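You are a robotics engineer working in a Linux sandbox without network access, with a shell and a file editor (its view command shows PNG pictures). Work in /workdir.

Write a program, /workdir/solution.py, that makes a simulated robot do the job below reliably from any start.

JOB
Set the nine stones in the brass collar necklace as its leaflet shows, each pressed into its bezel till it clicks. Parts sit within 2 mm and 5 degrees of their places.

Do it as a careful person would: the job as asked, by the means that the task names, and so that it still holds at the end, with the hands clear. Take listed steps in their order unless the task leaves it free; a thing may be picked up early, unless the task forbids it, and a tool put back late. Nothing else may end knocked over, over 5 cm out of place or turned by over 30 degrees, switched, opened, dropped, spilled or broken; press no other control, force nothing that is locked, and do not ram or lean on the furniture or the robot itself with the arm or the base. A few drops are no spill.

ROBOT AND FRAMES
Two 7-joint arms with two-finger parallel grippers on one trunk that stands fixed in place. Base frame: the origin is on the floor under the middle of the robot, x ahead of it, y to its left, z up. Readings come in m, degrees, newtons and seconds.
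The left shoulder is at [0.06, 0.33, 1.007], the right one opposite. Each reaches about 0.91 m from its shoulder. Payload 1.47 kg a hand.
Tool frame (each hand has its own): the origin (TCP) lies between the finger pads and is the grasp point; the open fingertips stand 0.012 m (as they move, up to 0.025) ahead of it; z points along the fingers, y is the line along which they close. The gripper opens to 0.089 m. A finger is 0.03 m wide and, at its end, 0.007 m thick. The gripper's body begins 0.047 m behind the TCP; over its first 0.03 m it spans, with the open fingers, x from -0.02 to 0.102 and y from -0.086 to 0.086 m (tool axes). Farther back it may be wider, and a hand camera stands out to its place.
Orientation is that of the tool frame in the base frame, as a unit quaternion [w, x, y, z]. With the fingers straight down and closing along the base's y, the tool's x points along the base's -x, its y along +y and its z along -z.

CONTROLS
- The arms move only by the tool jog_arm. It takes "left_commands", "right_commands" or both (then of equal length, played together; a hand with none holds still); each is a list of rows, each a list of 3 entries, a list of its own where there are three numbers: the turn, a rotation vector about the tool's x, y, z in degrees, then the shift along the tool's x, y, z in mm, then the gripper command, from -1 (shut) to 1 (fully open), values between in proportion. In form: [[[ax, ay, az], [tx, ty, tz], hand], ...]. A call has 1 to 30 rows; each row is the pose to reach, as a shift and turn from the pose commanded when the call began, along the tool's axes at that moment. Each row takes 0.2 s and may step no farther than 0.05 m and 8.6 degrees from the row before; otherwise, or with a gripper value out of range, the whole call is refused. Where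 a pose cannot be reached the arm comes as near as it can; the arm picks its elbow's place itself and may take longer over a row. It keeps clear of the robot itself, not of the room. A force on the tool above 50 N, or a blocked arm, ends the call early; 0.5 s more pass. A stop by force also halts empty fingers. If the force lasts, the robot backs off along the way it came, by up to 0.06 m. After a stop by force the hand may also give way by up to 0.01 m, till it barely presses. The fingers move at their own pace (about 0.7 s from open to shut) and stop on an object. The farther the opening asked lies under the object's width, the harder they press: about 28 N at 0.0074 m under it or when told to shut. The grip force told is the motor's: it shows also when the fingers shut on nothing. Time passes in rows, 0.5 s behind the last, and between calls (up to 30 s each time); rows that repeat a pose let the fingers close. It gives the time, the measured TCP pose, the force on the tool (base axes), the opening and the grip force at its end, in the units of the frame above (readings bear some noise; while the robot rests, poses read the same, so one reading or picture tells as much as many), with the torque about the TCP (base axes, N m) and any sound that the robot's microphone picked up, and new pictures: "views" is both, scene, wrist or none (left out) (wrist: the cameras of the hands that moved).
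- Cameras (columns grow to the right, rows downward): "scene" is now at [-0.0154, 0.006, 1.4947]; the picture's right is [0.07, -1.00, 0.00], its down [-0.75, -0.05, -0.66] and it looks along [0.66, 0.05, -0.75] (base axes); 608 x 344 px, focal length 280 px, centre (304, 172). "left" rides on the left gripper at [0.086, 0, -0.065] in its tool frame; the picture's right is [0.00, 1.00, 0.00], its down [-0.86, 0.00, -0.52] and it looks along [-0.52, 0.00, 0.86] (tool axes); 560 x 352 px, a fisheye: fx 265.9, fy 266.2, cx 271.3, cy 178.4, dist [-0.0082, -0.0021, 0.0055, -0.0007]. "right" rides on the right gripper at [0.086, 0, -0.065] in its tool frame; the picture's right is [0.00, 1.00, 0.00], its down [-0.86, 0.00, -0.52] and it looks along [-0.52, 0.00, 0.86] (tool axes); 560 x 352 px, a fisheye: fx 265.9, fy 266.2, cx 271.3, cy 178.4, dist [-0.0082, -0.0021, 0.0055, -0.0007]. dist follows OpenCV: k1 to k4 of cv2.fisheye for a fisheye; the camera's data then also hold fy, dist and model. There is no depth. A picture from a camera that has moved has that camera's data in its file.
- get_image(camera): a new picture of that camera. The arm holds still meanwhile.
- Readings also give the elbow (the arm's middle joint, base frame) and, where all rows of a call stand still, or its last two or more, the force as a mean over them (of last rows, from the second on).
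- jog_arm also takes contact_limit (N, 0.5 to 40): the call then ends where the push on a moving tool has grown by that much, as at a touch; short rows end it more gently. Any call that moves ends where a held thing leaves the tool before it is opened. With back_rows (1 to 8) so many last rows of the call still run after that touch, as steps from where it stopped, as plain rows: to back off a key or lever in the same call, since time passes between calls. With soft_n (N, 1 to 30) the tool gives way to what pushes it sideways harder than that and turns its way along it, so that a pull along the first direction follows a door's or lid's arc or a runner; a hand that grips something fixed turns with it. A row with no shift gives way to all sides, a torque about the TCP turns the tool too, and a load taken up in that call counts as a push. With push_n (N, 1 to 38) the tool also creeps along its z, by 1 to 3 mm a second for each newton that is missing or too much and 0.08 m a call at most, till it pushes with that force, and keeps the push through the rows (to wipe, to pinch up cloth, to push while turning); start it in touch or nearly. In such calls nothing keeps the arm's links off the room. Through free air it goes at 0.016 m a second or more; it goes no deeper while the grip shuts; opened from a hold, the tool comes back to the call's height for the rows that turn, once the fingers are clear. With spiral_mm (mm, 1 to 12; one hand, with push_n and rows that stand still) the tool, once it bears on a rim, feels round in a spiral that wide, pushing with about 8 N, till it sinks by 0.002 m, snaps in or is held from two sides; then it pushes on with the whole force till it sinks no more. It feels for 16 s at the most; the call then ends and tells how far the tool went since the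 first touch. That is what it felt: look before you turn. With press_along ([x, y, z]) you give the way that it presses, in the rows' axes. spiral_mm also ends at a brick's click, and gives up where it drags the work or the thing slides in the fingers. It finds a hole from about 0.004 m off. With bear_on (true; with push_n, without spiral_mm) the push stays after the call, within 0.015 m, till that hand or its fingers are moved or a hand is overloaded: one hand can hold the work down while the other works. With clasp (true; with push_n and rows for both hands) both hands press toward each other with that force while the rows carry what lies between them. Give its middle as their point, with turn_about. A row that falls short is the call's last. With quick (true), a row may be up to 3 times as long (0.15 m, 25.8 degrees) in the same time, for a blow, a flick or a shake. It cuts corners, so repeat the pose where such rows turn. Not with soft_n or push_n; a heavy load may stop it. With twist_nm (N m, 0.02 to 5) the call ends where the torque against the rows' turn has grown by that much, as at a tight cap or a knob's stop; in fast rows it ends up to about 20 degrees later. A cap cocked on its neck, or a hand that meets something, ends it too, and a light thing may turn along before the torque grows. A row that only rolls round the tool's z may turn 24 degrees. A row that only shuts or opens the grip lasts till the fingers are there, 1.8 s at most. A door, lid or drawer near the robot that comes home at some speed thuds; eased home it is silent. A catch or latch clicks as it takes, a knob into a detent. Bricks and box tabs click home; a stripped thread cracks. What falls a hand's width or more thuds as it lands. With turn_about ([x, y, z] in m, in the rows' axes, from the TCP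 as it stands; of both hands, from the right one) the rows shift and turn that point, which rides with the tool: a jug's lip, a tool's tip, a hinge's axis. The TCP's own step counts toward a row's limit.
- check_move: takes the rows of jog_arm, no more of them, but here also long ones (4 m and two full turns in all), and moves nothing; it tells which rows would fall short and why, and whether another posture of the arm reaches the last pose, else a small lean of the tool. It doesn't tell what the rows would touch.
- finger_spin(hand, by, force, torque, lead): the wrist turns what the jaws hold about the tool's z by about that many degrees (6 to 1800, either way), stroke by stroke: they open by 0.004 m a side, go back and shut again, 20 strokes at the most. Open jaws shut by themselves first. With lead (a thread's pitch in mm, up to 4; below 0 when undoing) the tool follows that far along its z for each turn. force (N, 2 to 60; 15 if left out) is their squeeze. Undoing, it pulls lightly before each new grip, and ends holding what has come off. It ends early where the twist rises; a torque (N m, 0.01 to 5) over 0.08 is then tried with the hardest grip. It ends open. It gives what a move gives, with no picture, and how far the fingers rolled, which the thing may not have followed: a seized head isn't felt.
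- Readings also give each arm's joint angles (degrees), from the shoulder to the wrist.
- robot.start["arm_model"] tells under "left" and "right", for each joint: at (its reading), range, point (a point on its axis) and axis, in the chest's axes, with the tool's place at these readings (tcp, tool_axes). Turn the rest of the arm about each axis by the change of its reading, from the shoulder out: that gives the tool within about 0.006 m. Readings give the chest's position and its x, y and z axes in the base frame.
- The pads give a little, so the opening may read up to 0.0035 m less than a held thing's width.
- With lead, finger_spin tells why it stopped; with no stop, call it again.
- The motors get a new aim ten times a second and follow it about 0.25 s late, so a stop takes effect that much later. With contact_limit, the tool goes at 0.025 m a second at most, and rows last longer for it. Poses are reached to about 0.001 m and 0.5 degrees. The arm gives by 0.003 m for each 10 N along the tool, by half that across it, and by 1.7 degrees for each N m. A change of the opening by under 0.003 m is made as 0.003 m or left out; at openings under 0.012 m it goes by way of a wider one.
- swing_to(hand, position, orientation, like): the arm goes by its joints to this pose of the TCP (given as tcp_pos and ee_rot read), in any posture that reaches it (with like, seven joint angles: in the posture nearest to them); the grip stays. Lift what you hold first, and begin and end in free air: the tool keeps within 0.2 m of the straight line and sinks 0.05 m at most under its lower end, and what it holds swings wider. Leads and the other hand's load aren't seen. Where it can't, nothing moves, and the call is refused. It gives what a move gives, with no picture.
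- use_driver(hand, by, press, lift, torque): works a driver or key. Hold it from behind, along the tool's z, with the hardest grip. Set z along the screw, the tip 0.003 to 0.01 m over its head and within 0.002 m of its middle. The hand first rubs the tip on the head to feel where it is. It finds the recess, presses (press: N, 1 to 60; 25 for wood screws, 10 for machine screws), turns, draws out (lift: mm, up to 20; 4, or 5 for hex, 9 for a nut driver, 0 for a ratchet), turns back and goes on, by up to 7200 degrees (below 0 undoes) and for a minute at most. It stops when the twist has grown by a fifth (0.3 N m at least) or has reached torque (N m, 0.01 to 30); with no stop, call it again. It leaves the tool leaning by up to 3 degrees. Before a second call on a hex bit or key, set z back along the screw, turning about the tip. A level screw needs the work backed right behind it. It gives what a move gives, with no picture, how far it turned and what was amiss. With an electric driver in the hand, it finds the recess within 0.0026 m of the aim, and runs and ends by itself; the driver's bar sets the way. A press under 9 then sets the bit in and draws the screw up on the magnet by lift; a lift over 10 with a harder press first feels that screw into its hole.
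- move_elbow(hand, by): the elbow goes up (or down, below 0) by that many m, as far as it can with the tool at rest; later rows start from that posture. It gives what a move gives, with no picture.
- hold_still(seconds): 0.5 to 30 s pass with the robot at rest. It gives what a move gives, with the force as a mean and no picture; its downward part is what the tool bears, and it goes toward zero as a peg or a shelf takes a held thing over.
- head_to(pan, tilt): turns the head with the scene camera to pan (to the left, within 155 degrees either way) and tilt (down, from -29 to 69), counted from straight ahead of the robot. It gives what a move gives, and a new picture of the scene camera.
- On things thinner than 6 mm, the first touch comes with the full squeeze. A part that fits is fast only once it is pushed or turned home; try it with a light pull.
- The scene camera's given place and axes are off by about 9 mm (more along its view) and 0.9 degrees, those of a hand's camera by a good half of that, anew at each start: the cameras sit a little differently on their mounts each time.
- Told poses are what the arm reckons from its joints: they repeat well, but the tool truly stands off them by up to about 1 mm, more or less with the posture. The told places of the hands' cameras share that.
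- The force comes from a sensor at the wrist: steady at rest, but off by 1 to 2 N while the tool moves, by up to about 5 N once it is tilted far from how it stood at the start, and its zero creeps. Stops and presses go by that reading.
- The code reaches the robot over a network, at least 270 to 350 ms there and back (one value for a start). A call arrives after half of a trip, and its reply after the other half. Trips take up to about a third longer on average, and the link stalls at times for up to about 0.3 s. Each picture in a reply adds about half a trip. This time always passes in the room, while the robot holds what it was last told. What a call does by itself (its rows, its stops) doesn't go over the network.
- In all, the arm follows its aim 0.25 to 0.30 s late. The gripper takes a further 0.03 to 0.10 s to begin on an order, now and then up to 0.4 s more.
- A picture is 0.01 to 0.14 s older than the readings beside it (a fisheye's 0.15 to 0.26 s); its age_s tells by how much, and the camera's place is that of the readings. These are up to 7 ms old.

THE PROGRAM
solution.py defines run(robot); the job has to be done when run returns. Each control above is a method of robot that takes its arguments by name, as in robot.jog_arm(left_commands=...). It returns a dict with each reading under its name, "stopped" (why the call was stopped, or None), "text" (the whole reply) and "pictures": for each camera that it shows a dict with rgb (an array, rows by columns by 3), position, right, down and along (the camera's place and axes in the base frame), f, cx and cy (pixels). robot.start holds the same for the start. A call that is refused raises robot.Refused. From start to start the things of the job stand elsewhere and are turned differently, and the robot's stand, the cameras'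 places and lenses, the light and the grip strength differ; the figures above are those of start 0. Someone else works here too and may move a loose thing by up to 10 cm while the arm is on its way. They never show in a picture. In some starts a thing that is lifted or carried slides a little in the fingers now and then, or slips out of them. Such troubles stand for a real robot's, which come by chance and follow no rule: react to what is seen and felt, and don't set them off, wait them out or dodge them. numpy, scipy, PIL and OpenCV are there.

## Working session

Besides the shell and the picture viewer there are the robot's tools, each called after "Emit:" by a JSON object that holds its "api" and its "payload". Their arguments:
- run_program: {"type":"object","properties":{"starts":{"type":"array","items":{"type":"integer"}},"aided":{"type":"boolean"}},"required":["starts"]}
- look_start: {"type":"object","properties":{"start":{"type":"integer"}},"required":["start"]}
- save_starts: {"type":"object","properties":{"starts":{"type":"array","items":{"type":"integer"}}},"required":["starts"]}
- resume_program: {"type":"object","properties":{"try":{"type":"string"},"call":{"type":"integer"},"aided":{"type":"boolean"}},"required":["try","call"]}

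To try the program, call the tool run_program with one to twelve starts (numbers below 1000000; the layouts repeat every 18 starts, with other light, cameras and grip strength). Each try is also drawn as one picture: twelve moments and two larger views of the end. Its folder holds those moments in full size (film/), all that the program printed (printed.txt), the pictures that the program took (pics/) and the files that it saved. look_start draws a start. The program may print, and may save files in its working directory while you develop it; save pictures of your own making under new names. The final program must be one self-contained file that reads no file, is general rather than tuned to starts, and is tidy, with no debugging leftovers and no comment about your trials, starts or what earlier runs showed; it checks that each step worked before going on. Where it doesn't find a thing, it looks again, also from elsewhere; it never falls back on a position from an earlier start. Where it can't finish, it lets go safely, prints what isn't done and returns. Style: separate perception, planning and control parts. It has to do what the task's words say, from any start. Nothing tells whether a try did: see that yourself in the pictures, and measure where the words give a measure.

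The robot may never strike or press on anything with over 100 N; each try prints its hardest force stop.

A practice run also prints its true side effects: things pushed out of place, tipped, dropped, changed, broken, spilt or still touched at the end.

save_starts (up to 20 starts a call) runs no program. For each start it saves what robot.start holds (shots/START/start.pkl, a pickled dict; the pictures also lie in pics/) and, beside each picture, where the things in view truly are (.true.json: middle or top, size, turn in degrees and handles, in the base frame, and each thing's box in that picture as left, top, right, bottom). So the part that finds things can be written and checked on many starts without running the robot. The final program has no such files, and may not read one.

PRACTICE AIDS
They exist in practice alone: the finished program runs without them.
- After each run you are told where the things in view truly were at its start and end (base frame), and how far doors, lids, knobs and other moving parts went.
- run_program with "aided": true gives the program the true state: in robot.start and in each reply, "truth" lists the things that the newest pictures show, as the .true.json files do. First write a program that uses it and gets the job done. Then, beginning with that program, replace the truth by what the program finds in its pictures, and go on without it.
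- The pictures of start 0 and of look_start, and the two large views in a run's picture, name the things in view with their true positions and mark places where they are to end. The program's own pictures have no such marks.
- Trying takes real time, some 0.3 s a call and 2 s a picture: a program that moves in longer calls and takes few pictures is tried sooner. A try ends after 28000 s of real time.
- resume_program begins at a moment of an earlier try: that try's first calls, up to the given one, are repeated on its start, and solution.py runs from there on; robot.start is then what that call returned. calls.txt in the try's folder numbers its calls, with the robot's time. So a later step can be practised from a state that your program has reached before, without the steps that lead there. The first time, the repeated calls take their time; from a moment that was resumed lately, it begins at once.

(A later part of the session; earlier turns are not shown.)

```bash
cd /workdir; cat src/f_grasp.py; cat src/e_plan.py
```

```text
# ---------------------------------------------------------------------------- grips

GRIP_HEIGHT = 4 * MM            # lower edge of the fingers over a flat stone's base: over the rim, under the dome
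CORNER = 5 * MM                 # leaning fingers hold a stone this near to their low corner
PLAY = 10 * MM                  # the fingers come down this much wider than the stone
RELEASE_PLAY = 5 * MM
LEVEL_LEANS = (0, 6, -6, 12, -12, 18, -18, 24, -24, 30)
ALL_LEANS = np.arange(-24, 55, 6)
PAD_SPOTS = np.array([(0, -25, 0), (35, -10, 0), (-35, -10, 0), (0, 15, 0)]) * MM


@dataclass
class Carry:
    """How a hand takes a stone, and at what lean it puts it down: in a bezel, or else on the pad."""
    cost: float
    side: str
    pick: Stance
    put: Stance
    into_bezel: bool


def block_points(collar):
    x, y = np.meshgrid(np.linspace(-1, 1, 28), np.linspace(-1, 1, 19))
    top = np.c_[np.c_[x.ravel(), y.ravel()] * BLOCK_HALF + BLOCK_CENTRE, np.zeros(x.size)]
    edge = top[np.maximum(abs(x), abs(y)).ravel() == 1]
    return collar.place(np.vstack([top, edge - UP * 10 * MM, edge - UP * 20 * MM]))


def sighting_points(sighting):
    """Points round a stone whose turn is not known."""
    ring = unit(on_arc(np.arange(0.0, 360.0, 30.0))) * max(sighting.kind.half)
    return sighting.place + np.vstack([ring, 0.7 * ring + UP * 7 * MM, [UP * 9 * MM]])


def without_floor(obstacles, place, floor_z):
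    """The obstacles less the bit of surface that the fingers are meant to come down to."""
    near = np.linalg.norm(obstacles[:, :2] - place[:2], axis=1) < 40 * MM
    return obstacles[~(near & (obstacles[:, 2] < floor_z + 3 * MM))]


def awkwardness(side, stance, opening, obstacles):
    """The cost of working in a stance; infinite where it is out of reach or the hand does not fit."""
    cost = max(strain(side, stance), strain(side, stance.shifted(UP * 50 * MM)))
    if not np.isfinite(cost):
        return cost
    body = clearance(stance, opening, obstacles, slice(0, 4))
    fingers = clearance(stance, opening, obstacles, slice(4, None))
    if body < 6 * MM or fingers < 1 * MM:
        return np.inf
    return cost + (max(18 * MM - body, 0) / (7 * MM)) ** 2 + (max(6 * MM - fingers, 0) / (3 * MM)) ** 2


def flat_grip(stone, yaw, lean):
    """The stance that holds a flat stone by its wall."""
    axes = Stance(stone.pose.origin, yaw, lean).axes
    height = GRIP_HEIGHT + CORNER / 2 * abs(np.tan(np.radians(lean))) - STONE_HEIGHT / 2
    return Stance(stone.pose.origin + UP * height + axes[:, 0] * np.sign(lean) * (FINGER_HALF - CORNER)
                  + axes[:, 2] * (TIP - finger_reach(stone.width(axes[:, 1]))), yaw, lean)


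def bringing(held, place, yaw, lean):
    """The stance that brings a held stone (its pose in the tool frame) to a place."""
    probe = Stance(np.zeros(3), yaw, lean)
    return probe.shifted(place - probe.tool.place(held.origin))


def setting_stances(kind, held, lean, target):
    """The stances that bring a held, level stone onto its seat, for each way round that it fits."""
    own_yaw = Stance(np.zeros(3), 0.0, lean).tool.times(held).yaw
    return [bringing(held, target.origin, target.yaw - own_yaw + spin, lean)
            for spin in np.arange(0.0, 360.0, kind.symmetry or 15.0)]


def best_setting(side, kind, held, lean, seats, obstacles):
    """Cost and stance of the easiest way to set a held stone. seats: angle to pose."""
    opening = Stone(kind, held).width(np.array([0.0, 1.0, 0.0])) + RELEASE_PLAY
    best = (np.inf, None)
    for target in seats.values():
        nearby = without_floor(obstacles, target.origin, target.origin[2] - STONE_HEIGHT / 2)
        farther = HANDED[side] * (np.mean([pose.origin[1] for pose in seats.values()]) - target.origin[1])
        for stance in setting_stances(kind, held, lean, target):
            cost = 1.5 * (farther > 0) + awkwardness(side, stance, opening, nearby)
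            if cost < best[0]:
                best = (cost, stance)
    return best


def plan_setting(side, stone, seats, obstacles):
    """The best carry of a flat stone straight into a bezel, or None."""
    kind = stone.kind
    nearby = without_floor(obstacles, stone.pose.origin, stone.lowest + PAD_DEPTH)
    if kind.cut == "oval":
        ways = [(0.0, (90.0, 270.0)), (4.0, (0.0, 180.0))]          # across its width, or else its length
    else:
        ways = [(0.0, np.arange(0.0, 360.0, kind.symmetry or 15.0))]
    best = None
    for price, turns, lean in sorted(((price + (lean / 12) ** 2, turns, lean) for price, turns in ways
                                      for lean in LEVEL_LEANS), key=lambda way: way[0]):
        if best and price >= best.cost:
            break
        picks = [flat_grip(stone, stone.pose.yaw + turn, lean) for turn in turns]
        costs = [awkwardness(side, pick, stone.width(pick.axes[:, 1]) + PLAY, nearby) for pick in picks]
        if np.isfinite(min(costs)):
            pick = picks[np.argmin(costs)]
            cost, put = best_setting(side, kind, pick.tool.inverse().times(stone.pose), lean, seats, obstacles)
            if price + min(costs) + cost < (best.cost if best else np.inf):
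                best = Carry(price + min(costs) + cost, side, pick, put, True)
    return best


def grip_price(stone, closing):
    """How far closing along this line is from a stable grip on the stone's wall."""
    x, y, z = closing @ stone.pose.axes
    angle = np.arctan2(y, x)
    price = (np.degrees(np.arcsin(abs(z))) / 9) ** 2
    if stone.kind.cut != "round":
        price += 1.5 * np.sin(2 * angle) ** 2
    return price + 0.7 * (stone.kind.cut == "oval") * np.sin(angle) ** 2


def landing_price(before, after):
    """How well a stone comes on by being let go of like this: onto its base, or from its dome onto its side."""
    tilt = after.pose.tilt
    if before.pose.tilt < 50:
        return (tilt / 12) ** 2 if tilt < 32 else np.inf
    if tilt < 40:
        return (tilt / 25) ** 2
    if before.pose.tilt > 120 and 74 < tilt < 98:
        return 3 + ((tilt - 86) / 10) ** 2 + (after.reach(-UP) - after.kind.half[0]) / MM
    return 40.0 if abs(tilt - before.pose.tilt) < 2 else np.inf


def slanted_grip(stone, turned, yaw, pick_lean, put_lean, floor_z):
    """Price and stance of a grip on the wall that keeps the fingers' corners off the floor at both leans."""
    wall = np.array([0.0, 0.0, 5 * MM - STONE_HEIGHT / 2])
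    axes = Stance(wall, yaw, pick_lean).axes
    along = np.linspace(-11, 11, 12) * MM
    depth = np.full(len(along), 4.5 * MM)
    for height, lean in ((stone.pose.place(wall)[2] - floor_z, pick_lean),
                         (turned.pose.place(wall)[2] - turned.lowest, put_lean)):
        sine, cosine = np.sin(np.radians(lean)), np.cos(np.radians(lean))
        depth = np.minimum(depth, (height - FINGER_HALF * abs(sine) - along * sine) / cosine)
    hold = np.minimum(depth + 3 * MM * abs(stone.pose.axes[:, 2] @ axes[:, 2]), FINGER_HALF - abs(along))
    best = np.argmax(hold - 0.02 * abs(along))
    if hold[best] < 2.5 * MM:
        return np.inf, None
    closing = axes[:, 1]
    middle = stone.pose.place(wall)
    middle += closing * ((stone.pose.origin - middle) @ closing + (stone.reach(closing) - stone.reach(-closing)) / 2)
    tip = middle - axes[:, 0] * along[best] + axes[:, 2] * (depth[best] + TIP - finger_reach(stone.width(closing)))
    return (max(6 * MM - hold[best], 0) / (2 * MM)) ** 2, Stance(tip, yaw, pick_lean)


def best_laying(side, kind, held, lean, spot, collar, obstacles):
    """Cost and stance for laying a held stone on the pad, turned so that it is easy to go on from there."""
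    stone = Stone(kind, Stance(spot, 0.0, lean).tool.times(held))
    place = spot + UP * stone.reach(-UP)
    opening = stone.width(np.array([0.0, 1.0, 0.0])) + PLAY
    nearby = without_floor(obstacles, spot, spot[2] + PAD_DEPTH)
    best = (np.inf, None)
    for yaw in np.arange(0.0, 360.0, 15.0):
        stance = bringing(held, place, yaw, lean)
        if stone.pose.tilt > 50:
            cost = min(strain(side, Stance(stance.tip, yaw, -12.0)), 5)
        else:
            cost = (wrap(stone.pose.yaw + yaw - collar.yaw, kind.symmetry) / 60) ** 2 if kind.symmetry else 0.0
        if cost < best[0]:
            best = min(best, (cost + awkwardness(side, stance, opening, nearby), stance), key=lambda option: option[0])
    return best


def floors_round(stone, collar):
    """How low the fingers may go beside a stone: over all that it may lean on, or else down to where it lies."""
    if on_open_pad(collar, stone.pose.origin):
        return [collar.origin[2] - PAD_DEPTH + 1 * MM]
    highest = max(resting_levels(collar, stone.pose.origin))
    return [highest + 1 * MM] + [stone.lowest + 1 * MM] * bool(stone.lowest < highest - 2 * MM)


def plan_relaying(side, stone, floor_z, spot, collar, obstacles):
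    """The best carry onto the pad, which brings the stone nearer to lying flat, or None."""
    options = []
    for yaw in stone.pose.yaw + np.arange(0.0, 360.0, 10.0):
        for_grip = grip_price(stone, rot_z(yaw)[:, 1])
        for turn in (0,) if stone.flat else np.arange(-78, 79, 6):
            turned = Stone(stone.kind, Pose(stone.pose.origin, rot_y(turn) @ rot_z(-yaw) @ stone.pose.axes))
            price = for_grip + landing_price(stone, turned)
            options += [(price + (lean / 20) ** 2 + ((lean + turn) / 40) ** 2, yaw, lean, turn, turned)
                        for lean in ALL_LEANS if lean + turn in ALL_LEANS and price < 60]
    nearby = without_floor(obstacles, stone.pose.origin, floor_z)
    best, layings = None, {}
    for price, yaw, lean, turn, turned in sorted(options, key=lambda option: option[0]):
        if best and price >= best.cost:
            break
        extra, pick = (0.0, flat_grip(stone, yaw, lean)) if stone.flat and -24 <= lean <= 30 else \
            slanted_grip(stone, turned, yaw, lean, lean + turn, floor_z)
        if pick is None or layings.get(lean + turn, (0.0,))[0] == np.inf:
            continue
        price += extra + awkwardness(side, pick, stone.width(pick.axes[:, 1]) + PLAY, nearby)
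        if price < (best.cost if best else np.inf):
            held = pick.tool.inverse().times(stone.pose)
            layings[lean + turn] = cost, put = best_laying(side, stone.kind, held, lean + turn, spot, collar, obstacles)
            if price + cost < (best.cost if best else np.inf):
                best = Carry(price + cost, side, pick, put, False)
    return best


def pressing(target, yaw, lean):
    """The stance in which the shut fingertips, or their lowest edge, touch the top of a stone on its seat."""
    top = Stance(target.origin + UP * (STONE_HEIGHT / 2 + PROUD), yaw, lean)
    return top.shifted(top.axes[:, 0] * np.sign(lean) * (FINGER_HALF - 1.5 * MM) + top.axes[:, 2] * (TIP - finger_reach(0.0))
                       + UP * 1.5 * MM * abs(np.sin(np.radians(lean))))


def best_pressing(side, target, yaw_now, obstacles):
    nearby = obstacles[obstacles[:, 2] > target.origin[2] + STONE_HEIGHT]
    best = (np.inf, None)
    for price, turn, lean in sorted(((turn / 120) ** 2 + (lean / 12) ** 2, turn, lean)
                                    for turn in range(-180, 180, 20) for lean in LEVEL_LEANS):
        if price < best[0]:
            stance = pressing(target, yaw_now + turn, lean)
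            best = min(best, (price + awkwardness(side, stance, 0.0, nearby), stance), key=lambda option: option[0])
    return best[1]


# ======================================================================================
# Planning
# ======================================================================================

DOWN = np.diag([-1.0, 1.0, -1.0])
TIP = 25 * MM                   # nearly shut fingertips ahead of the TCP
FULL_OPENING = 88.8 * MM
FINGER_HALF = 15 * MM
CAMERA_PLACE = np.array([0.086, 0.0, -0.065])
CAMERA_ALONG = np.array([-0.518, 0.0, 0.856])
SHOULDER = {"left": np.array([0.06, 0.33, 1.007]), "right": np.array([0.06, -0.33, 1.007])}
HANDED = {"left": 1, "right": -1}
UPPER_ARM, FOREARM, WRIST_OFFSET, HAND_LENGTH = 0.2977, 0.3512, 0.076, 0.247
FOREARM_CRANK = np.radians(12.8)
LONGEST_STRETCH, EASY_STRETCH, SHORTEST_STRETCH = 0.640, 0.615, 0.20


@dataclass
class Stance:
    """A pose of the hand with its closing line level. A positive lean lifts the camera's side."""
    tip: np.ndarray
    yaw: float
    lean: float = 0.0

    @property
    def axes(self):
        return rot_z(self.yaw) @ rot_y(self.lean) @ DOWN

    @property
    def tool(self):
        axes = self.axes
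        return Pose(self.tip - TIP * axes[:, 2], axes)

    def shifted(self, shift):
        return Stance(self.tip + shift, self.yaw, self.lean)

    def at_least(self, z):
        return self.shifted(max(z - self.tip[2], 0.0) * UP)

    def toward(self, other, part):
        return Stance(self.tip + part * (other.tip - self.tip), self.yaw + part * (other.yaw - self.yaw),
                      self.lean + part * (other.lean - self.lean))


def stance_of(tool):
    yaw = heading(tool.axes[:, 1]) - 90.0
    along = rot_z(-yaw) @ tool.axes[:, 2]
    return Stance(tool.place([0, 0, TIP]), yaw, np.degrees(np.arctan2(-along[0], -along[2])))


def looking_at(target, distance, yaw, lean):
    axes = Stance(target, yaw, lean).axes
    return Stance(target - axes @ (CAMERA_ALONG * distance + CAMERA_PLACE - [0, 0, TIP]), yaw, lean)


# ---------------------------------------------------------------------------- reach

def posture(side, stance):
    """With the elbow up: the shoulder-to-wrist distance, the wrist's bend and the last joint's angle."""
    tool = stance.tool
    x, _, z = tool.axes.T
    flange = tool.origin - HAND_LENGTH * z - SHOULDER[side]
    forearm = unit(flange)
    for _ in range(8):
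        outward = unit(forearm - (forearm @ z) * z)
        wrist = flange - WRIST_OFFSET * outward
        stretch = np.linalg.norm(wrist)
        cosine = (FOREARM ** 2 + stretch ** 2 - UPPER_ARM ** 2) / (2 * FOREARM * stretch)
        slope = np.arcsin(wrist[2] / stretch) - np.arccos(np.clip(cosine, -1, 1)) - FOREARM_CRANK
        forearm = unit(forearm + np.append(unit(wrist[:2]) * np.cos(slope), np.sin(slope)))
    roll = np.degrees(np.arctan2(np.cross(x, outward) @ z, x @ outward))
    return stretch, np.degrees(np.arccos(forearm @ z)), HANDED[side] * roll


def strain(side, stance):
    """0 for an easy stance, more near the arm's limits, infinite beyond them."""
    stretch, bend, roll = posture(side, stance)
    if not SHORTEST_STRETCH < stretch < LONGEST_STRETCH or bend < 22 or abs(roll) > 160:
        return np.inf
    return (max(stretch - EASY_STRETCH, 0) / 0.02) ** 2 + (max(abs(roll) - 120, 0) / 40) ** 2 \
        + (max(35 - bend, 0) / 13) ** 2


# ---------------------------------------------------------------------------- clearance

def finger_reach(opening):
    """How far the fingertips, which swing on links, stand ahead of the TCP."""
    return np.sqrt((55 * MM) ** 2 - (opening / 2 - 8.9 * MM) ** 2) - 30 * MM


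def hand_boxes(opening):
    """Low and high corners of boxes, in the tool frame, that hold the hand."""
    gap = opening / 2 / MM
    tip = finger_reach(opening) / MM
    boxes = [[(-38, -62, -160), (38, 62, -47)], [(-62, -20, -125), (-38, 20, -75)],
             [(38, -20, -120), (104, 20, -50)], [(-50, -50, -300), (50, 50, -160)]]
    for width, thickness, low, high in ((15, 7, -25, 0), (12, 13, -45, -11), (16, 28, -60, -42), (16, 48, -95, -55)):
        boxes.append([(-width, gap, tip + low), (width, gap + thickness, tip + high)])
        boxes.append([(-width, -gap - thickness, tip + low), (width, -gap, tip + high)])
    return np.array(boxes, float) * MM


def box_corners(boxes):
    choice = np.array([[i, j, k] for i in (0, 1) for j in (0, 1) for k in (0, 1)])
    return boxes[:, choice, np.arange(3)]


def distance_to(boxes, points):
    outside = np.maximum(np.maximum(boxes[:, 0] - points[:, None], points[:, None] - boxes[:, 1]), 0)
    return np.sqrt((outside ** 2).sum(-1).min(-1))


def clearance(stance, opening, obstacles, parts=slice(None)):
    """The least distance (45 mm at most) between the hand and the obstacle points; 0 where one is in it."""
    points = stance.tool.local(obstacles)
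    points = points[(abs(points[:, :2]).max(1) < 0.15) & (points[:, 2] < 0.07)]
    return distance_to(hand_boxes(opening)[parts], points).min(initial=45 * MM)


def leaflet_points(leaflet):
    """Points on the leaflet's face; its frame lies in the middle of its foot, x pointing away."""
    y, z = np.meshgrid(np.linspace(-0.52, 0.52, 31) * LEAFLET_WIDTH, np.linspace(0, LEAFLET_HEIGHT, 19))
    return leaflet.place(np.c_[z.ravel() * np.tan(np.radians(LEAFLET_LEAN)), y.ravel(), z.ravel()])


def fence_points(mat):
    """Points along the bench on both sides of the mat, where other things may stand."""
    low, high = mat.min(0), mat.max(0)
    return np.array(list(product(np.arange(low[0], high[0], 0.015), (low[1] - 0.07, high[1] + 0.07),
                                 (TABLE_Z + 0.05, TABLE_Z + 0.065))))


# ---------------------------------------------------------------------------- routes

def between(start, end, step=0.04, turn=8.0):
    """Stances from after `start` to `end`, none farther from the last than one row may go."""
    angle = np.hypot(end.yaw - start.yaw, end.lean - start.lean)
    count = int(max(1, np.ceil(np.linalg.norm(end.tip - start.tip) / step), np.ceil(angle / turn)))
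    return [start.toward(end, k / count) for k in range(1, count + 1)]


def unwound(side, start, roll, goal):
    """The goal with its yaw counted on from the start the way round that the last joint allows."""
    swing = heading(goal.tip - SHOULDER[side]) - heading(start.tip - SHOULDER[side])
    turn = HANDED[side] * (posture(side, goal)[2] - roll) + swing
    return Stance(goal.tip, start.yaw + turn + wrap(goal.yaw - start.yaw - turn), goal.lean)


def route(side, start, goal, travel_z, opening, obstacles):
    """Stances that lead up, across and down; across nearer to the shoulder where it is tight."""
    def high(stance):
        return stance.at_least(travel_z + FINGER_HALF * abs(np.sin(np.radians(stance.lean))))

    def drawn_in(stance, by):
        offset = (stance.tip - SHOULDER[side]) * [1, 1, 0]
        by = np.clip(np.linalg.norm(offset) - 0.42, 0, by)
        return stance.shifted(-unit(offset) * by + UP * by * 0.2)

    first, last = high(start), high(goal)
    best = (-np.inf, None)
    for by in (0.0, 0.04, 0.08, 0.13, 0.2):
        corners = [first, drawn_in(first, by), drawn_in(last, by), last] if by else [first, last]
        across = [s for a, b in zip(corners, corners[1:]) for s in between(a, b)]
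        room = [min(clearance(s, opening, obstacles) - 0.012, LONGEST_STRETCH - posture(side, s)[0])
                for s in [first] + across]
        score = min(room) - min(room[0], room[-1], 0.0)
        if score > best[0]:
            best = (score, across)
        if score > -1 * MM:
            break
    rise = between(start, first, 0.025) if first.tip[2] > start.tip[2] + MM else []
    sink = between(last, goal, 0.025) if last.tip[2] > goal.tip[2] else []
    return rise + ([first] if rise else []) + best[1] + ([last] if sink else []) + sink


# ---------------------------------------------------------------------------- where to look from

def parking(side):
    return Stance(np.array([0.36, 0.47 * HANDED[side], 0.97]), 75.0 * HANDED[side])


def best_stances(side, make, yaws, leans, obstacles, opening=FULL_OPENING, price=lambda yaw, lean: 0.0):
    """Of the stances make(yaw, lean), the set that is easiest to reach and clear of the obstacles."""
    best = (np.inf, None)
    for lean in leans:
        for yaw in yaws:
            stances = make(yaw, lean)
            cost = price(yaw, lean)
            for stance in stances:
                cost += strain(side, stance) if cost < best[0] else 0
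            if cost < best[0]:
                room = min(clearance(stance, opening, obstacles) for stance in stances)
                cost += np.inf if room < 8 * MM else (max(0.02 - room, 0) / 0.01) ** 2
                best = min(best, (cost, stances), key=lambda option: option[0])
    return best[1]


def view_near(side, target, distance, yaw, lean, obstacles):
    """A stance that looks at the target, as nearly from the way asked as can be."""
    def make(y, l):
        aim = looking_at(target, distance, y, l)
        offset = (aim.tip - SHOULDER[side]) * [1, 1, 0]
        excess = np.clip(posture(side, aim)[0] - EASY_STRETCH, 0, 0.12)
        return [aim.shifted(-unit(offset) * excess)]

    found = best_stances(side, make, yaw + np.array([0, 15, -15, 30, -30, 50, -50, 75, -75]),
                         lean + np.array([0, -10, 10]), obstacles,
                         price=lambda y, l: ((y - yaw) / 30) ** 2 + ((l - lean) / 12) ** 2)
    return found[0] if found else None


def sees(stance, place, opening, radius=22 * MM):
    """Whether a ball at this place lies well inside the picture and clear of the fingers."""
    ray = stance.tool.local(place) - CAMERA_PLACE
    depth, sideways, downward = ray @ CAMERA_ALONG, ray[1], ray @ np.cross(CAMERA_ALONG, [0, 1, 0])
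    if abs(np.degrees(np.arctan2(downward, np.hypot(depth, sideways)))) > 24 or abs(sideways) > depth:
        return False
    parts = np.linspace(0.3, 1.0, 12)
    return bool(np.all(distance_to(hand_boxes(opening)[4:], CAMERA_PLACE + parts[:, None] * ray) > parts * radius))


def stone_views(side, place, yaw_now, obstacles):
    """Three stances, turned alike, that see a stone from well different sides."""
    shifts = np.array([(x, y, 0) for x in (-45, -15, 20, 55) for y in (-95, -55, 0, 55, 95)]) * MM
    turns = sorted(product(np.arange(0.0, 360.0, 24.0), (0.0, -12.0, 12.0)),
                   key=lambda turn: abs(wrap(turn[0] - yaw_now)) + 5 * abs(turn[1]))
    above = np.append(place[:2], max(place[2] + 34 * MM, TABLE_Z + PLATE_HEIGHT + STONE_HEIGHT + 5 * MM))
    best = (0.0, None)
    for yaw, lean in turns:
        options = [Stance(above + rot_z(yaw) @ shift + UP * 0.4 * abs(lean) * MM, yaw, lean) for shift in shifts]
        options = [s for s in options if sees(s, place, FULL_OPENING) and strain(side, s) < 1.3
                   and clearance(s, FULL_OPENING, obstacles) > 10 * MM]
        rays = [unit(s.tool.place(CAMERA_PLACE) - place) for s in options]
        for trio in combinations(range(len(options)), 3):
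            spread = abs(np.linalg.det([rays[i] for i in trio]))
            if spread > best[0]:
                best = (spread, [options[i] for i in trio])
        if best[0] > 0.55:
            break
    return best[1] and sorted(best[1], key=lambda s: s.tip @ s.axes[:, 1])
```

```bash
cd /workdir; cat src/h_job.py
```

```text
# ======================================================================================
# The job
# ======================================================================================

TRAVEL_Z = TABLE_Z + PLATE_HEIGHT + STONE_HEIGHT + 21 * MM      # fingertips; a held stone clears set ones
LOOKOUT_Z = TABLE_Z + 0.1
# Where a hand looks over its half of the table from: aim (from the middle, outward), yaw and lean.
OVERVIEWS = (((0.0, 0.31), 70, 20), ((0.04, 0.22), 40, 15), ((0.1, 0.06), 5, -5), ((-0.06, 0.06), 30, 10))
CALIBRATION_TURNS = ((40, -10), (100, 20), (160, -10), (210, 25), (260, 0))
# Where a stone is tried in turn while it stands on the bezel's rim, from where the hole was seen.
PROBES = [np.zeros(3)] + [rot_z(angle)[:, 0] * 1.3 * MM for angle in (180, 0, 120, 300, 240, 60)]
ATTEMPTS = 16                   # for each stone
SEARCHES = 8                    # of half the table, till a stone counts as lost


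def clear_of_table(stance):
    return stance.at_least(TRAVEL_Z + FINGER_HALF * abs(np.sin(np.radians(stance.lean))))


@dataclass
class Load:
    """A stone in the hand."""
    kind: Kind
    held: Pose                  # in the tool frame
    carry: Carry


class Table:
    """What the robot knows of the things on the table."""

    def __init__(self, collar, leaflet, mat):
        self.collar, self.leaflet, self.mat = collar, leaflet, mat
        self.middle = np.append(block_middle(collar)[:2], TABLE_Z)
        self.loose = []             # sightings of stones that are not set
        self.done = []              # kind and bezel angle of the stones that are
        self.setbacks = []          # places where work on a stone went wrong
        self.bumps = []             # places where a finger met something

    def seats(self, kind):
        return {angle: seat(self.collar, angle) for angle in kind.bezel_angles if (kind, angle) not in self.done}

    def furniture(self):
        return np.vstack([leaflet_points(self.leaflet), block_points(self.collar)])

    def obstacles(self):
        return np.vstack([self.furniture()] + self.bumps + [sighting_points(s) for s in self.loose if not self.may_be_glint(s)]
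                         + [seat(self.collar, angle).place(kind.points[::3]) for kind, angle in self.done])

    def pad_spot(self):
        spots = self.collar.place(PAD_SPOTS - UP * PAD_DEPTH)
        return max(spots, key=lambda spot: min([60 * MM] + [np.linalg.norm(s.place - spot) for s in self.loose]))

    def bezel_under(self, stone):
        """The angle of the free bezel that the stone lies in, or None."""
        for angle, target in self.seats(stone.kind).items():
            if stone.pose.tilt < 20 and np.linalg.norm(stone.pose.origin - target.origin - UP * PROUD) < 3 * MM:
                return angle
        return None

    def setbacks_at(self, place):
        return sum(np.linalg.norm(place - other) < 12 * MM for other in self.setbacks)

    def may_be_glint(self, sighting):
        return sighting.kind.name == "white" and on_plate(self.collar, sighting.place, 4 * MM)

    def doubtfulness(self, sighting, kind):
        """After how many vain searches a sighting is worth a close look for a stone of this kind."""
        if sighting.kind is not kind:
            return 5 if {sighting.kind.name, kind.name} <= set(STONE_LOOKS) else np.inf
        if depth_in(self.mat, sighting.place) < -15 * MM:
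            return 4
        return 2 * (sighting.strength < 0.25 or self.may_be_glint(sighting))

    def candidate(self, kind, searches):
        """The likeliest place of a loose stone of this kind after so many searches, or None."""
        rated = [(self.doubtfulness(s, kind) + self.setbacks_at(s.place), s) for s in self.loose]
        rated = [(doubt - s.strength - over_block(self.collar, s.place), s.place) for doubt, s in rated if doubt <= searches]
        return min(rated, key=lambda option: option[0])[1] if rated else None

    def forget(self, place):
        self.loose = [s for s in self.loose if np.linalg.norm(s.place - place) > 14 * MM]

    def note_stones(self, views, low, high):
        """Replace what is known of the loose stones between two corners by what the views show."""
        def inside(place):
            return np.all(place[:2] > low[:2]) and np.all(place[:2] < high[:2])

        taken = [seat(self.collar, angle).origin for _, angle in self.done]
        seen = [s for s in survey(views, low - 30 * MM, high + 30 * MM, self.collar, self.leaflet)
                if inside(s.place) and all(np.linalg.norm(s.place - place) > 14 * MM for place in taken)]
        self.loose = [s for s in self.loose if not inside(s.place)] + seen

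    def note_half(self, side, views):
        low, high = self.mat.min(0) - 0.12, self.mat.max(0) + 0.12
        (low if side == "left" else high)[1] = self.middle[1] - HANDED[side] * 0.04
        self.note_stones(views, low, high)

    def note_leaflet(self, views):
        leaflet, score = fit_leaflet(views, self.leaflet, (0.045, 0.045, 5), (3 * MM, 3 * MM, 1.0))
        if score < 0.25:
            leaflet, score = fit_leaflet(views, self.leaflet, (0.12, 0.12, 20), (5 * MM, 6 * MM, 2.0))
        if score > 0.25:
            self.leaflet = leaflet

    def level_collar(self):
        return Pose(np.append(self.collar.origin[:2], TABLE_Z + PLATE_HEIGHT), rot_z(self.collar.yaw))

    def confirm_collar(self, view):
        """Says whether the view shows the collar where it was, and if so takes its place from this view."""
        collar, agreeing = fit_collar(view, self.level_collar(), (6, 3, 2, 2), turn=0.001)
        if agreeing < 45 or np.linalg.norm(collar.origin - self.collar.origin) > 3 * MM:
            return False
        self.collar = Pose(collar.origin, rot_z(collar.yaw))
        return True

    def note_collar(self, view):
        """Says whether the view shows the collar anywhere, and well enough to take its pose from."""
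        guesses = [self.level_collar(), search_collar(view, TABLE_Z + PLATE_HEIGHT)]
        collar, agreeing = max((fit_collar(view, guess, (14, 8, 4, 2, 2)) for guess in guesses if guess),
                               key=lambda fit: fit[1])
        shift = np.linalg.norm(block_middle(collar) - block_middle(self.collar))
        if agreeing >= 50:
            self.collar = Pose(collar.origin, rot_z(collar.yaw))
        return agreeing >= 100 and shift < 30 * MM


class Job:
    """The steps that the robot takes. One arm works at a time; the other waits aside."""

    def __init__(self, robot):
        self.robot = robot
        self.arms = {side: Arm(robot, side) for side in HANDED}
        self.arm = self.arms["right"]
        self.table = None
        self.load = None
        self.doubt = False          # stones may lie elsewhere than they were seen
        self.failures = 0           # in the work on the present stone
        self.unclicked = None       # kind and bezel angle of a stone that did not click when it was to be pressed

    @property
    def clicks(self):
        return sum(arm.clicks for arm in self.arms.values())

    # ------------------------------------------------------------------------ getting about

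    def sides(self):
        """The side of the working arm, then the other."""
        return sorted(HANDED, key=lambda side: side != self.arm.side)

    def travel(self, goal, travel_z=TRAVEL_Z):
        if goal is None:
            raise Trouble(f"the {self.arm.side} hand has no way there")
        arm, leaflet = self.arm, leaflet_points(self.table.leaflet)
        arm.rise(TRAVEL_Z)
        if arm.twisted:
            try:
                arm.travel(parking(arm.side), LOOKOUT_Z, leaflet)
            except Trouble:
                arm.rise(SWING_Z + 0.01)
        arm.straighten()
        arm.travel(goal, travel_z, leaflet)

    def take_turn(self, side):
        if side != self.arm.side:
            self.park()
        self.arm = self.arms[side]

    def park(self):
        if not self.arm.parked:
            self.travel(parking(self.arm.side), LOOKOUT_Z)

    # ------------------------------------------------------------------------ looking

    def look(self):
        """A view from the working hand, less its fingers and what they hold."""
        return self.unobstructed(self.arm.look())

    def unobstructed(self, view):
        stones = [self.arm.tool.times(self.load.held).place(1.15 * self.load.kind.points)] if self.load else []
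        return view.without(list(self.arm.fingers()) + stones)

    def look_from(self, target, distance, yaw, lean):
        self.travel(view_near(self.arm.side, target, distance, yaw, lean, self.table.furniture()), TRAVEL_Z + 20 * MM)
        return self.look()

    def look_at_table(self):
        """Find the collar, the mat and the leaflet with the head's camera."""
        for arm in self.arms.values():
            arm.travel(parking(arm.side), parking(arm.side).tip[2], np.zeros((0, 3)))
        for pan, tilt in ((0, 50), (12, 42), (-12, 42), (0, 60)):
            view = View(self.robot.head_to(pan=pan, tilt=tilt)["pictures"]["scene"])
            collar, mat = search_collar(view, TABLE_Z + PLATE_HEIGHT), find_mat(view)
            leaflet = collar and search_leaflet(view, collar)
            if leaflet and mat is not None:
                return Table(collar, leaflet, mat)
        raise Trouble("the collar and its leaflet are not in sight")

    def overview(self, turn=0):
        """Views of the working arm's half of the table, from other places with each turn."""
        handed = HANDED[self.arm.side]
        shift = rot_z(130.0 * turn)[:2, 0] * 0.07 * min(turn, 1)
        views = [self.look_from(self.table.middle + np.append((aim + shift) * [1, handed], 0), 0.36, yaw * handed, lean)
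                 for aim, yaw, lean in OVERVIEWS]
        self.table.note_leaflet(views)
        return views

    def find_collar(self):
        for distance, turn in ((0.22, 0), (0.22, 0), (0.34, 0), (0.24, 60), (0.4, -60), (0.24, -60)):
            view = self.look_from(block_middle(self.table.collar), distance, self.arm.stance.yaw + turn, 10.0)
            if self.table.note_collar(view):
                return
        raise Trouble("the collar is not in sight")

    def calibrate_camera(self):
        """Work out how the hand's camera sits, from views round the collar."""
        arm, table = self.arm, self.table
        best = (np.inf, arm.mount, table.collar)
        for attempt in range(5):
            middle = block_middle(table.collar)
            facing = heading(middle - SHOULDER[arm.side]) + 7.0 * attempt
            views = [self.look_from(middle, 0.215, facing + turn * HANDED[arm.side], lean)
                     for turn, lean in CALIBRATION_TURNS]
            rough = search_collar(views[-1], TABLE_Z + PLATE_HEIGHT) or table.collar
            mount, table.collar, worst = calibrate(views, rough)
            best = min(best, (worst, mount, table.collar), key=lambda result: result[0])
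            if best[0] < (1.5 + attempt) * MM:
                arm.mount = best[1]
                return
        raise Trouble(f"the {arm.side} camera's views of the collar do not agree")

    def get_to_know(self, side):
        """Calibrate the camera of this side, and see what lies on its half of the table."""
        self.take_turn(side)
        views = self.overview()
        self.calibrate_camera()
        for view in views:
            view.remount(self.arm.mount)
        self.table.note_leaflet(views)
        self.table.note_half(side, views)

    def get_bearings(self):
        self.table = table = self.look_at_table()
        for side in self.sides():
            for attempts_left in (2, 1, 0):
                try:
                    self.get_to_know(side)
                    break
                except Trouble:
                    if not attempts_left:
                        raise
        offset = (block_middle(table.collar) - table.middle)[:2]
        if np.linalg.norm(offset) < 25 * MM:                # by this much the head's camera was off
            table.mat = (table.mat + offset).astype(np.float32)

    def find(self, kind):
        """The place of a loose stone of this kind; looks over the table again till one shows. None if none does."""
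        if self.unclicked and self.unclicked[0] is kind:
            return seat(self.table.collar, self.unclicked[1]).origin
        sides = self.sides()
        for searches in range(SEARCHES):
            place = None if self.doubt else self.table.candidate(kind, searches)
            if place is not None:
                return place
            self.take_turn(sides[searches % 2])
            views = self.overview(searches // 2)
            if not any(self.table.confirm_collar(view) for view in views[::-1]):
                self.find_collar()
            self.table.note_half(self.arm.side, views)
            self.doubt = False
        return self.table.candidate(kind, SEARCHES + ATTEMPTS)

    def close_views(self, place):
        """Views of a place from close by, with the nearer hand; from other sides after each setback there."""
        setbacks = self.table.setbacks_at(place)
        obstacles = np.vstack([self.table.furniture(), fence_points(self.table.mat)])
        for side in sorted(HANDED, key=lambda side: np.linalg.norm(place - SHOULDER[side]) - 0.06 * (side == self.arm.side)):
            stances = stone_views(side, place, self.arms[side].stance.yaw + 100.0 * setbacks, obstacles)
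            if stances:
                break
        else:
            raise Trouble("neither hand can look there")
        self.take_turn(side)
        self.arm.rise(TRAVEL_Z)
        self.arm.set_opening(FULL_OPENING)
        self.travel(stances[0])
        views = [self.look()]
        for stance in stances[1:]:
            self.arm.move(stance)
            views.append(self.look())
        return views

    def examine(self, kind, place):
        """The stone that was sighted at this place, with its pose; it is taken off the list of loose ones."""
        table, views = self.table, self.close_views(place)
        if over_block(table.collar, place, 10 * MM) and not any(table.confirm_collar(view) for view in views):
            self.find_collar()
        table.note_stones(views, place - 60 * MM, place + 60 * MM)
        near = [s.place for s in table.loose if np.linalg.norm(s.place - place) < 15 * MM]
        stone = locate_stone(views, kind, near[0] if near else place, table.collar)
        if stone is None:
            raise Trouble(f"no {kind.name} stone lies where one was seen")
        table.forget(stone.pose.origin)
        return stone

    # ------------------------------------------------------------------------ handling

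    def plan(self, stone, by_pad):
        """Straight into a bezel if that can be done and is wanted, else by way of the pad."""
        table, obstacles, carries = self.table, self.table.obstacles(), []
        for side in self.sides() if stone.flat and not by_pad else ():
            carries.append(plan_setting(side, stone, table.seats(stone.kind), obstacles))
            if carries[-1] and carries[-1].cost < 6:
                return carries[-1]
        if not (any(carries) and on_open_pad(table.collar, stone.pose.origin)):
            for floor_z, side in product(floors_round(stone, table.collar), self.sides()):
                carries.append(plan_relaying(side, stone, floor_z, table.pad_spot(), table.collar, obstacles))
                if carries[-1] and carries[-1].cost < 12:
                    break
        if not any(carries):
            raise Trouble(f"neither hand can take the {stone.kind.name} stone where it lies")
        return min(filter(None, carries), key=lambda carry: carry.cost + 8 * (not carry.into_bezel))

    def come_down(self, stance, pace):
        """Lower the open fingers to a stance, or nearly."""
        arm = self.arm
        if arm.feel(stance, pace):
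            if arm.stance.tip[2] > stance.tip[2] + min(1.5 + 0.5 * len(self.table.bumps), 3.5) * MM:
                self.table.bumps.append(arm.fingers()[:2].mean(1) - UP * 10 * MM)
                raise Trouble("something is in the way of the fingers")
            arm.move(stance_of(arm.aim).shifted(UP * 0.5 * MM))

    def pick(self, stone, carry):
        """Take the stone and lift it; says whether it came, or is fast in a bezel."""
        self.take_turn(carry.side)
        arm, stance, name = self.arm, carry.pick, stone.kind.name
        width = stone.width(stance.axes[:, 1])
        arm.rise(TRAVEL_Z)
        arm.set_opening(width + PLAY)
        self.travel(clear_of_table(stance))
        self.come_down(stance.shifted(UP * 18 * MM), BRISK)
        seen = check_stone(arm.look(), stone)
        if seen is None or np.linalg.norm(seen.origin - stone.pose.origin) > (3 + 0.3 * self.failures) * MM:
            raise Trouble(f"the {name} stone has moved")
        self.come_down(stance.shifted(seen.origin - stone.pose.origin), GENTLE)
        held = arm.tool.inverse().times(Pose(seen.origin, stone.pose.axes))
        arm.set_opening(0.0)
        if not arm.holding or (stone.flat and abs(arm.opening - width) > 4 * MM):
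            arm.set_opening(width + PLAY)
            raise Trouble(f"the fingers missed the {name} stone")
        self.load = Load(stone.kind, Pose(held.origin * [1, 0, 1], held.axes) if stone.flat else held, carry)
        if on_plate(self.table.collar, seen.origin) and arm.feel(stance_of(arm.aim).shifted(UP * 8 * MM), GENTLE):
            self.let_go(RELEASE_PLAY)
            return False
        arm.rise(TRAVEL_Z)
        return True

    def let_go(self, play):
        """Open the fingers a little and lift them clear; the stone is a loose one again."""
        arm, load = self.arm, self.load
        self.table.loose.append(Sighting(load.kind, arm.tool.place(load.held.origin), 1.0))
        self.load = None
        arm.set_opening(arm.opening + play)
        arm.rise(TRAVEL_Z)

    def lower_and_let_go(self, stance):
        if self.arm.touch_down(stance, below=10 * MM) is None or not self.arm.holding:
            raise Trouble(f"the {self.load.kind.name} stone did not come to rest")
        self.let_go(PLAY)

    def hover(self, choose):
        """Go over the stance that `choose` plans, with the collar's place checked; gives it and the view from there."""
        steady = False
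        for _ in range(4):
            stance, before = choose(), self.table.collar
            self.travel(stance and clear_of_table(stance))
            view = self.arm.look()
            if self.table.confirm_collar(self.unobstructed(view)) or steady:
                return stance, view
            self.find_collar()
            steady = np.linalg.norm(self.table.collar.origin - before.origin) < 3 * MM
        raise Trouble("the collar does not stay in one place")

    def lay_down(self):
        """Lay the held stone on the pad."""
        load, table = self.load, self.table
        stance, _ = self.hover(lambda: best_laying(self.arm.side, load.kind, load.held, load.carry.put.lean,
                                                   table.pad_spot(), table.collar, table.obstacles())[1])
        self.lower_and_let_go(stance)

    def put_back(self):
        self.travel(clear_of_table(self.load.carry.pick))
        self.lower_and_let_go(self.load.carry.pick)

    def put_down_here(self):
        stance = stance_of(self.arm.aim)
        self.lower_and_let_go(stance.shifted(UP * (TABLE_Z + GRIP_HEIGHT - stance.tip[2])))

    def line_up(self):
        """Hold the stone over a bezel and look at both; gives the stance down in the bezel, and the bezel's angle."""
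        arm, table, kind, held = self.arm, self.table, self.load.kind, self.load.held
        lean = self.load.carry.put.lean
        stance, view = self.hover(lambda: best_setting(arm.side, kind, held, lean, table.seats(kind), table.obstacles())[1])
        expected = arm.tool.times(held)
        seen = check_stone(view, Stone(kind, expected)) or expected
        turn = wrap(seen.yaw - expected.yaw)
        if np.linalg.norm(seen.origin - expected.origin) > 2.5 * MM or abs(turn) > 4 + 0.7 * self.failures:
            raise Trouble(f"the {kind.name} stone has slid in the fingers")
        likeliest = Pose(seen.origin, rot_z(0.3 * turn) @ expected.axes)     # the fingers hide much of its outline
        angle, target = min(table.seats(kind).items(), key=lambda item: np.linalg.norm(item[1].origin - seen.origin))
        options = setting_stances(kind, arm.tool.inverse().times(likeliest), lean, target)
        return min(options, key=lambda option: abs(wrap(option.yaw - stance.yaw))), angle

    def insert(self):
        """Bring the held stone down into a bezel and let go; gives the bezel's angle."""
        arm, name, clicks = self.arm, self.load.kind.name, self.clicks
        for _ in range(2):
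            stance, angle = self.line_up()
            for probe in PROBES:
                arm.rise(stance.tip[2] + 14 * MM)
                height = arm.touch_down(stance.shifted(rot_z(stance.yaw) @ probe), above=8 * MM, below=5 * MM)
                if not arm.holding:
                    raise Trouble(f"the {name} stone slipped out of the fingers")
                if height is None or height > RIM_HEIGHT + 3 * MM:
                    break
                if height < PROUD + 1.4 * MM or self.clicks > clicks:
                    self.let_go(RELEASE_PLAY)
                    return angle
            self.find_collar()
        raise Trouble(f"the {name} stone does not go into its bezel")

    def press_home(self, kind, angle):
        """Press the stone that lies in this bezel with the shut fingertips till it clicks."""
        arm, table, clicks = self.arm, self.table, self.clicks
        arm.rise(TRAVEL_Z)
        arm.set_opening(0.0)
        stance, _ = self.hover(lambda: best_pressing(arm.side, seat(table.collar, angle), arm.stance.yaw, table.furniture()))
        height = arm.touch_down(pressing(seat(table.collar, angle), stance.yaw, stance.lean), above=5 * MM)
        if height is None:
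            raise Trouble(f"no {kind.name} stone lies in the bezel")
        if self.clicks == clicks and height < 2.5 * MM:
            arm.press()
        if self.clicks == clicks:
            self.unclicked = (kind, angle)
            raise Trouble(f"the {kind.name} stone did not click")

    def note_set(self, kind, angle):
        self.table.done.append((kind, angle))
        self.table.forget(seat(self.table.collar, angle).origin)
        self.table.bumps = []

    def work_on(self, kind, place):
        """Set the stone that was sighted at this place, or bring it a step nearer to that."""
        unclicked, self.unclicked, clicks = self.unclicked, None, self.clicks
        stone = self.examine(kind, place)
        angle = self.table.bezel_under(stone)
        if angle is None or unclicked == (kind, angle):
            carry = self.plan(stone, by_pad=angle is not None)
            if not self.pick(stone, carry):
                if angle is None:
                    raise Trouble(f"the {kind.name} stone is stuck")
                self.note_set(kind, angle)              # it bears a pull: it has clicked before
                return
            if not carry.into_bezel:
                self.lay_down()
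                return
            angle = self.insert()
        if self.clicks == clicks:
            self.press_home(kind, angle)
        self.note_set(kind, angle)
        self.arm.rise(TRAVEL_Z)

    def recover(self):
        """Put down what the hand holds and lift it clear."""
        self.doubt = True
        for put_down in (self.lay_down, self.put_back, self.put_down_here):
            if self.load and self.arm.holding:
                with suppress(Trouble):
                    put_down()
        self.load = None
        with suppress(Trouble):
            self.arm.rise(TRAVEL_Z)

    def set_stone(self, kind):
        """Set one more stone of this kind; says whether that was done."""
        count, self.failures = len(self.table.done), 0
        for _ in range(ATTEMPTS):
            place = None
            try:
                place = self.find(kind)
                if place is None:
                    break
                self.work_on(kind, place)
            except Trouble as trouble:
                print(f"Trying again: {trouble}.")
                self.failures += 1
                self.table.setbacks += [] if place is None else [place]
                self.recover()
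            if len(self.table.done) > count:
                return True
        return False

    def stand_clear(self):
        self.recover()
        with suppress(Trouble):
            self.park()


def run(robot):
    job = Job(robot)
    try:
        job.get_bearings()
    except Trouble as trouble:
        print(f"Not done, no stone is set: {trouble}.")
        return
    try:
        unset = [kind.name for kind in KINDS for _ in kind.bezel_angles if not job.set_stone(kind)]
    finally:
        job.stand_clear()
    print(f"Not done, these stones are not set: {', '.join(unset)}." if unset else "All nine stones are set.")
```

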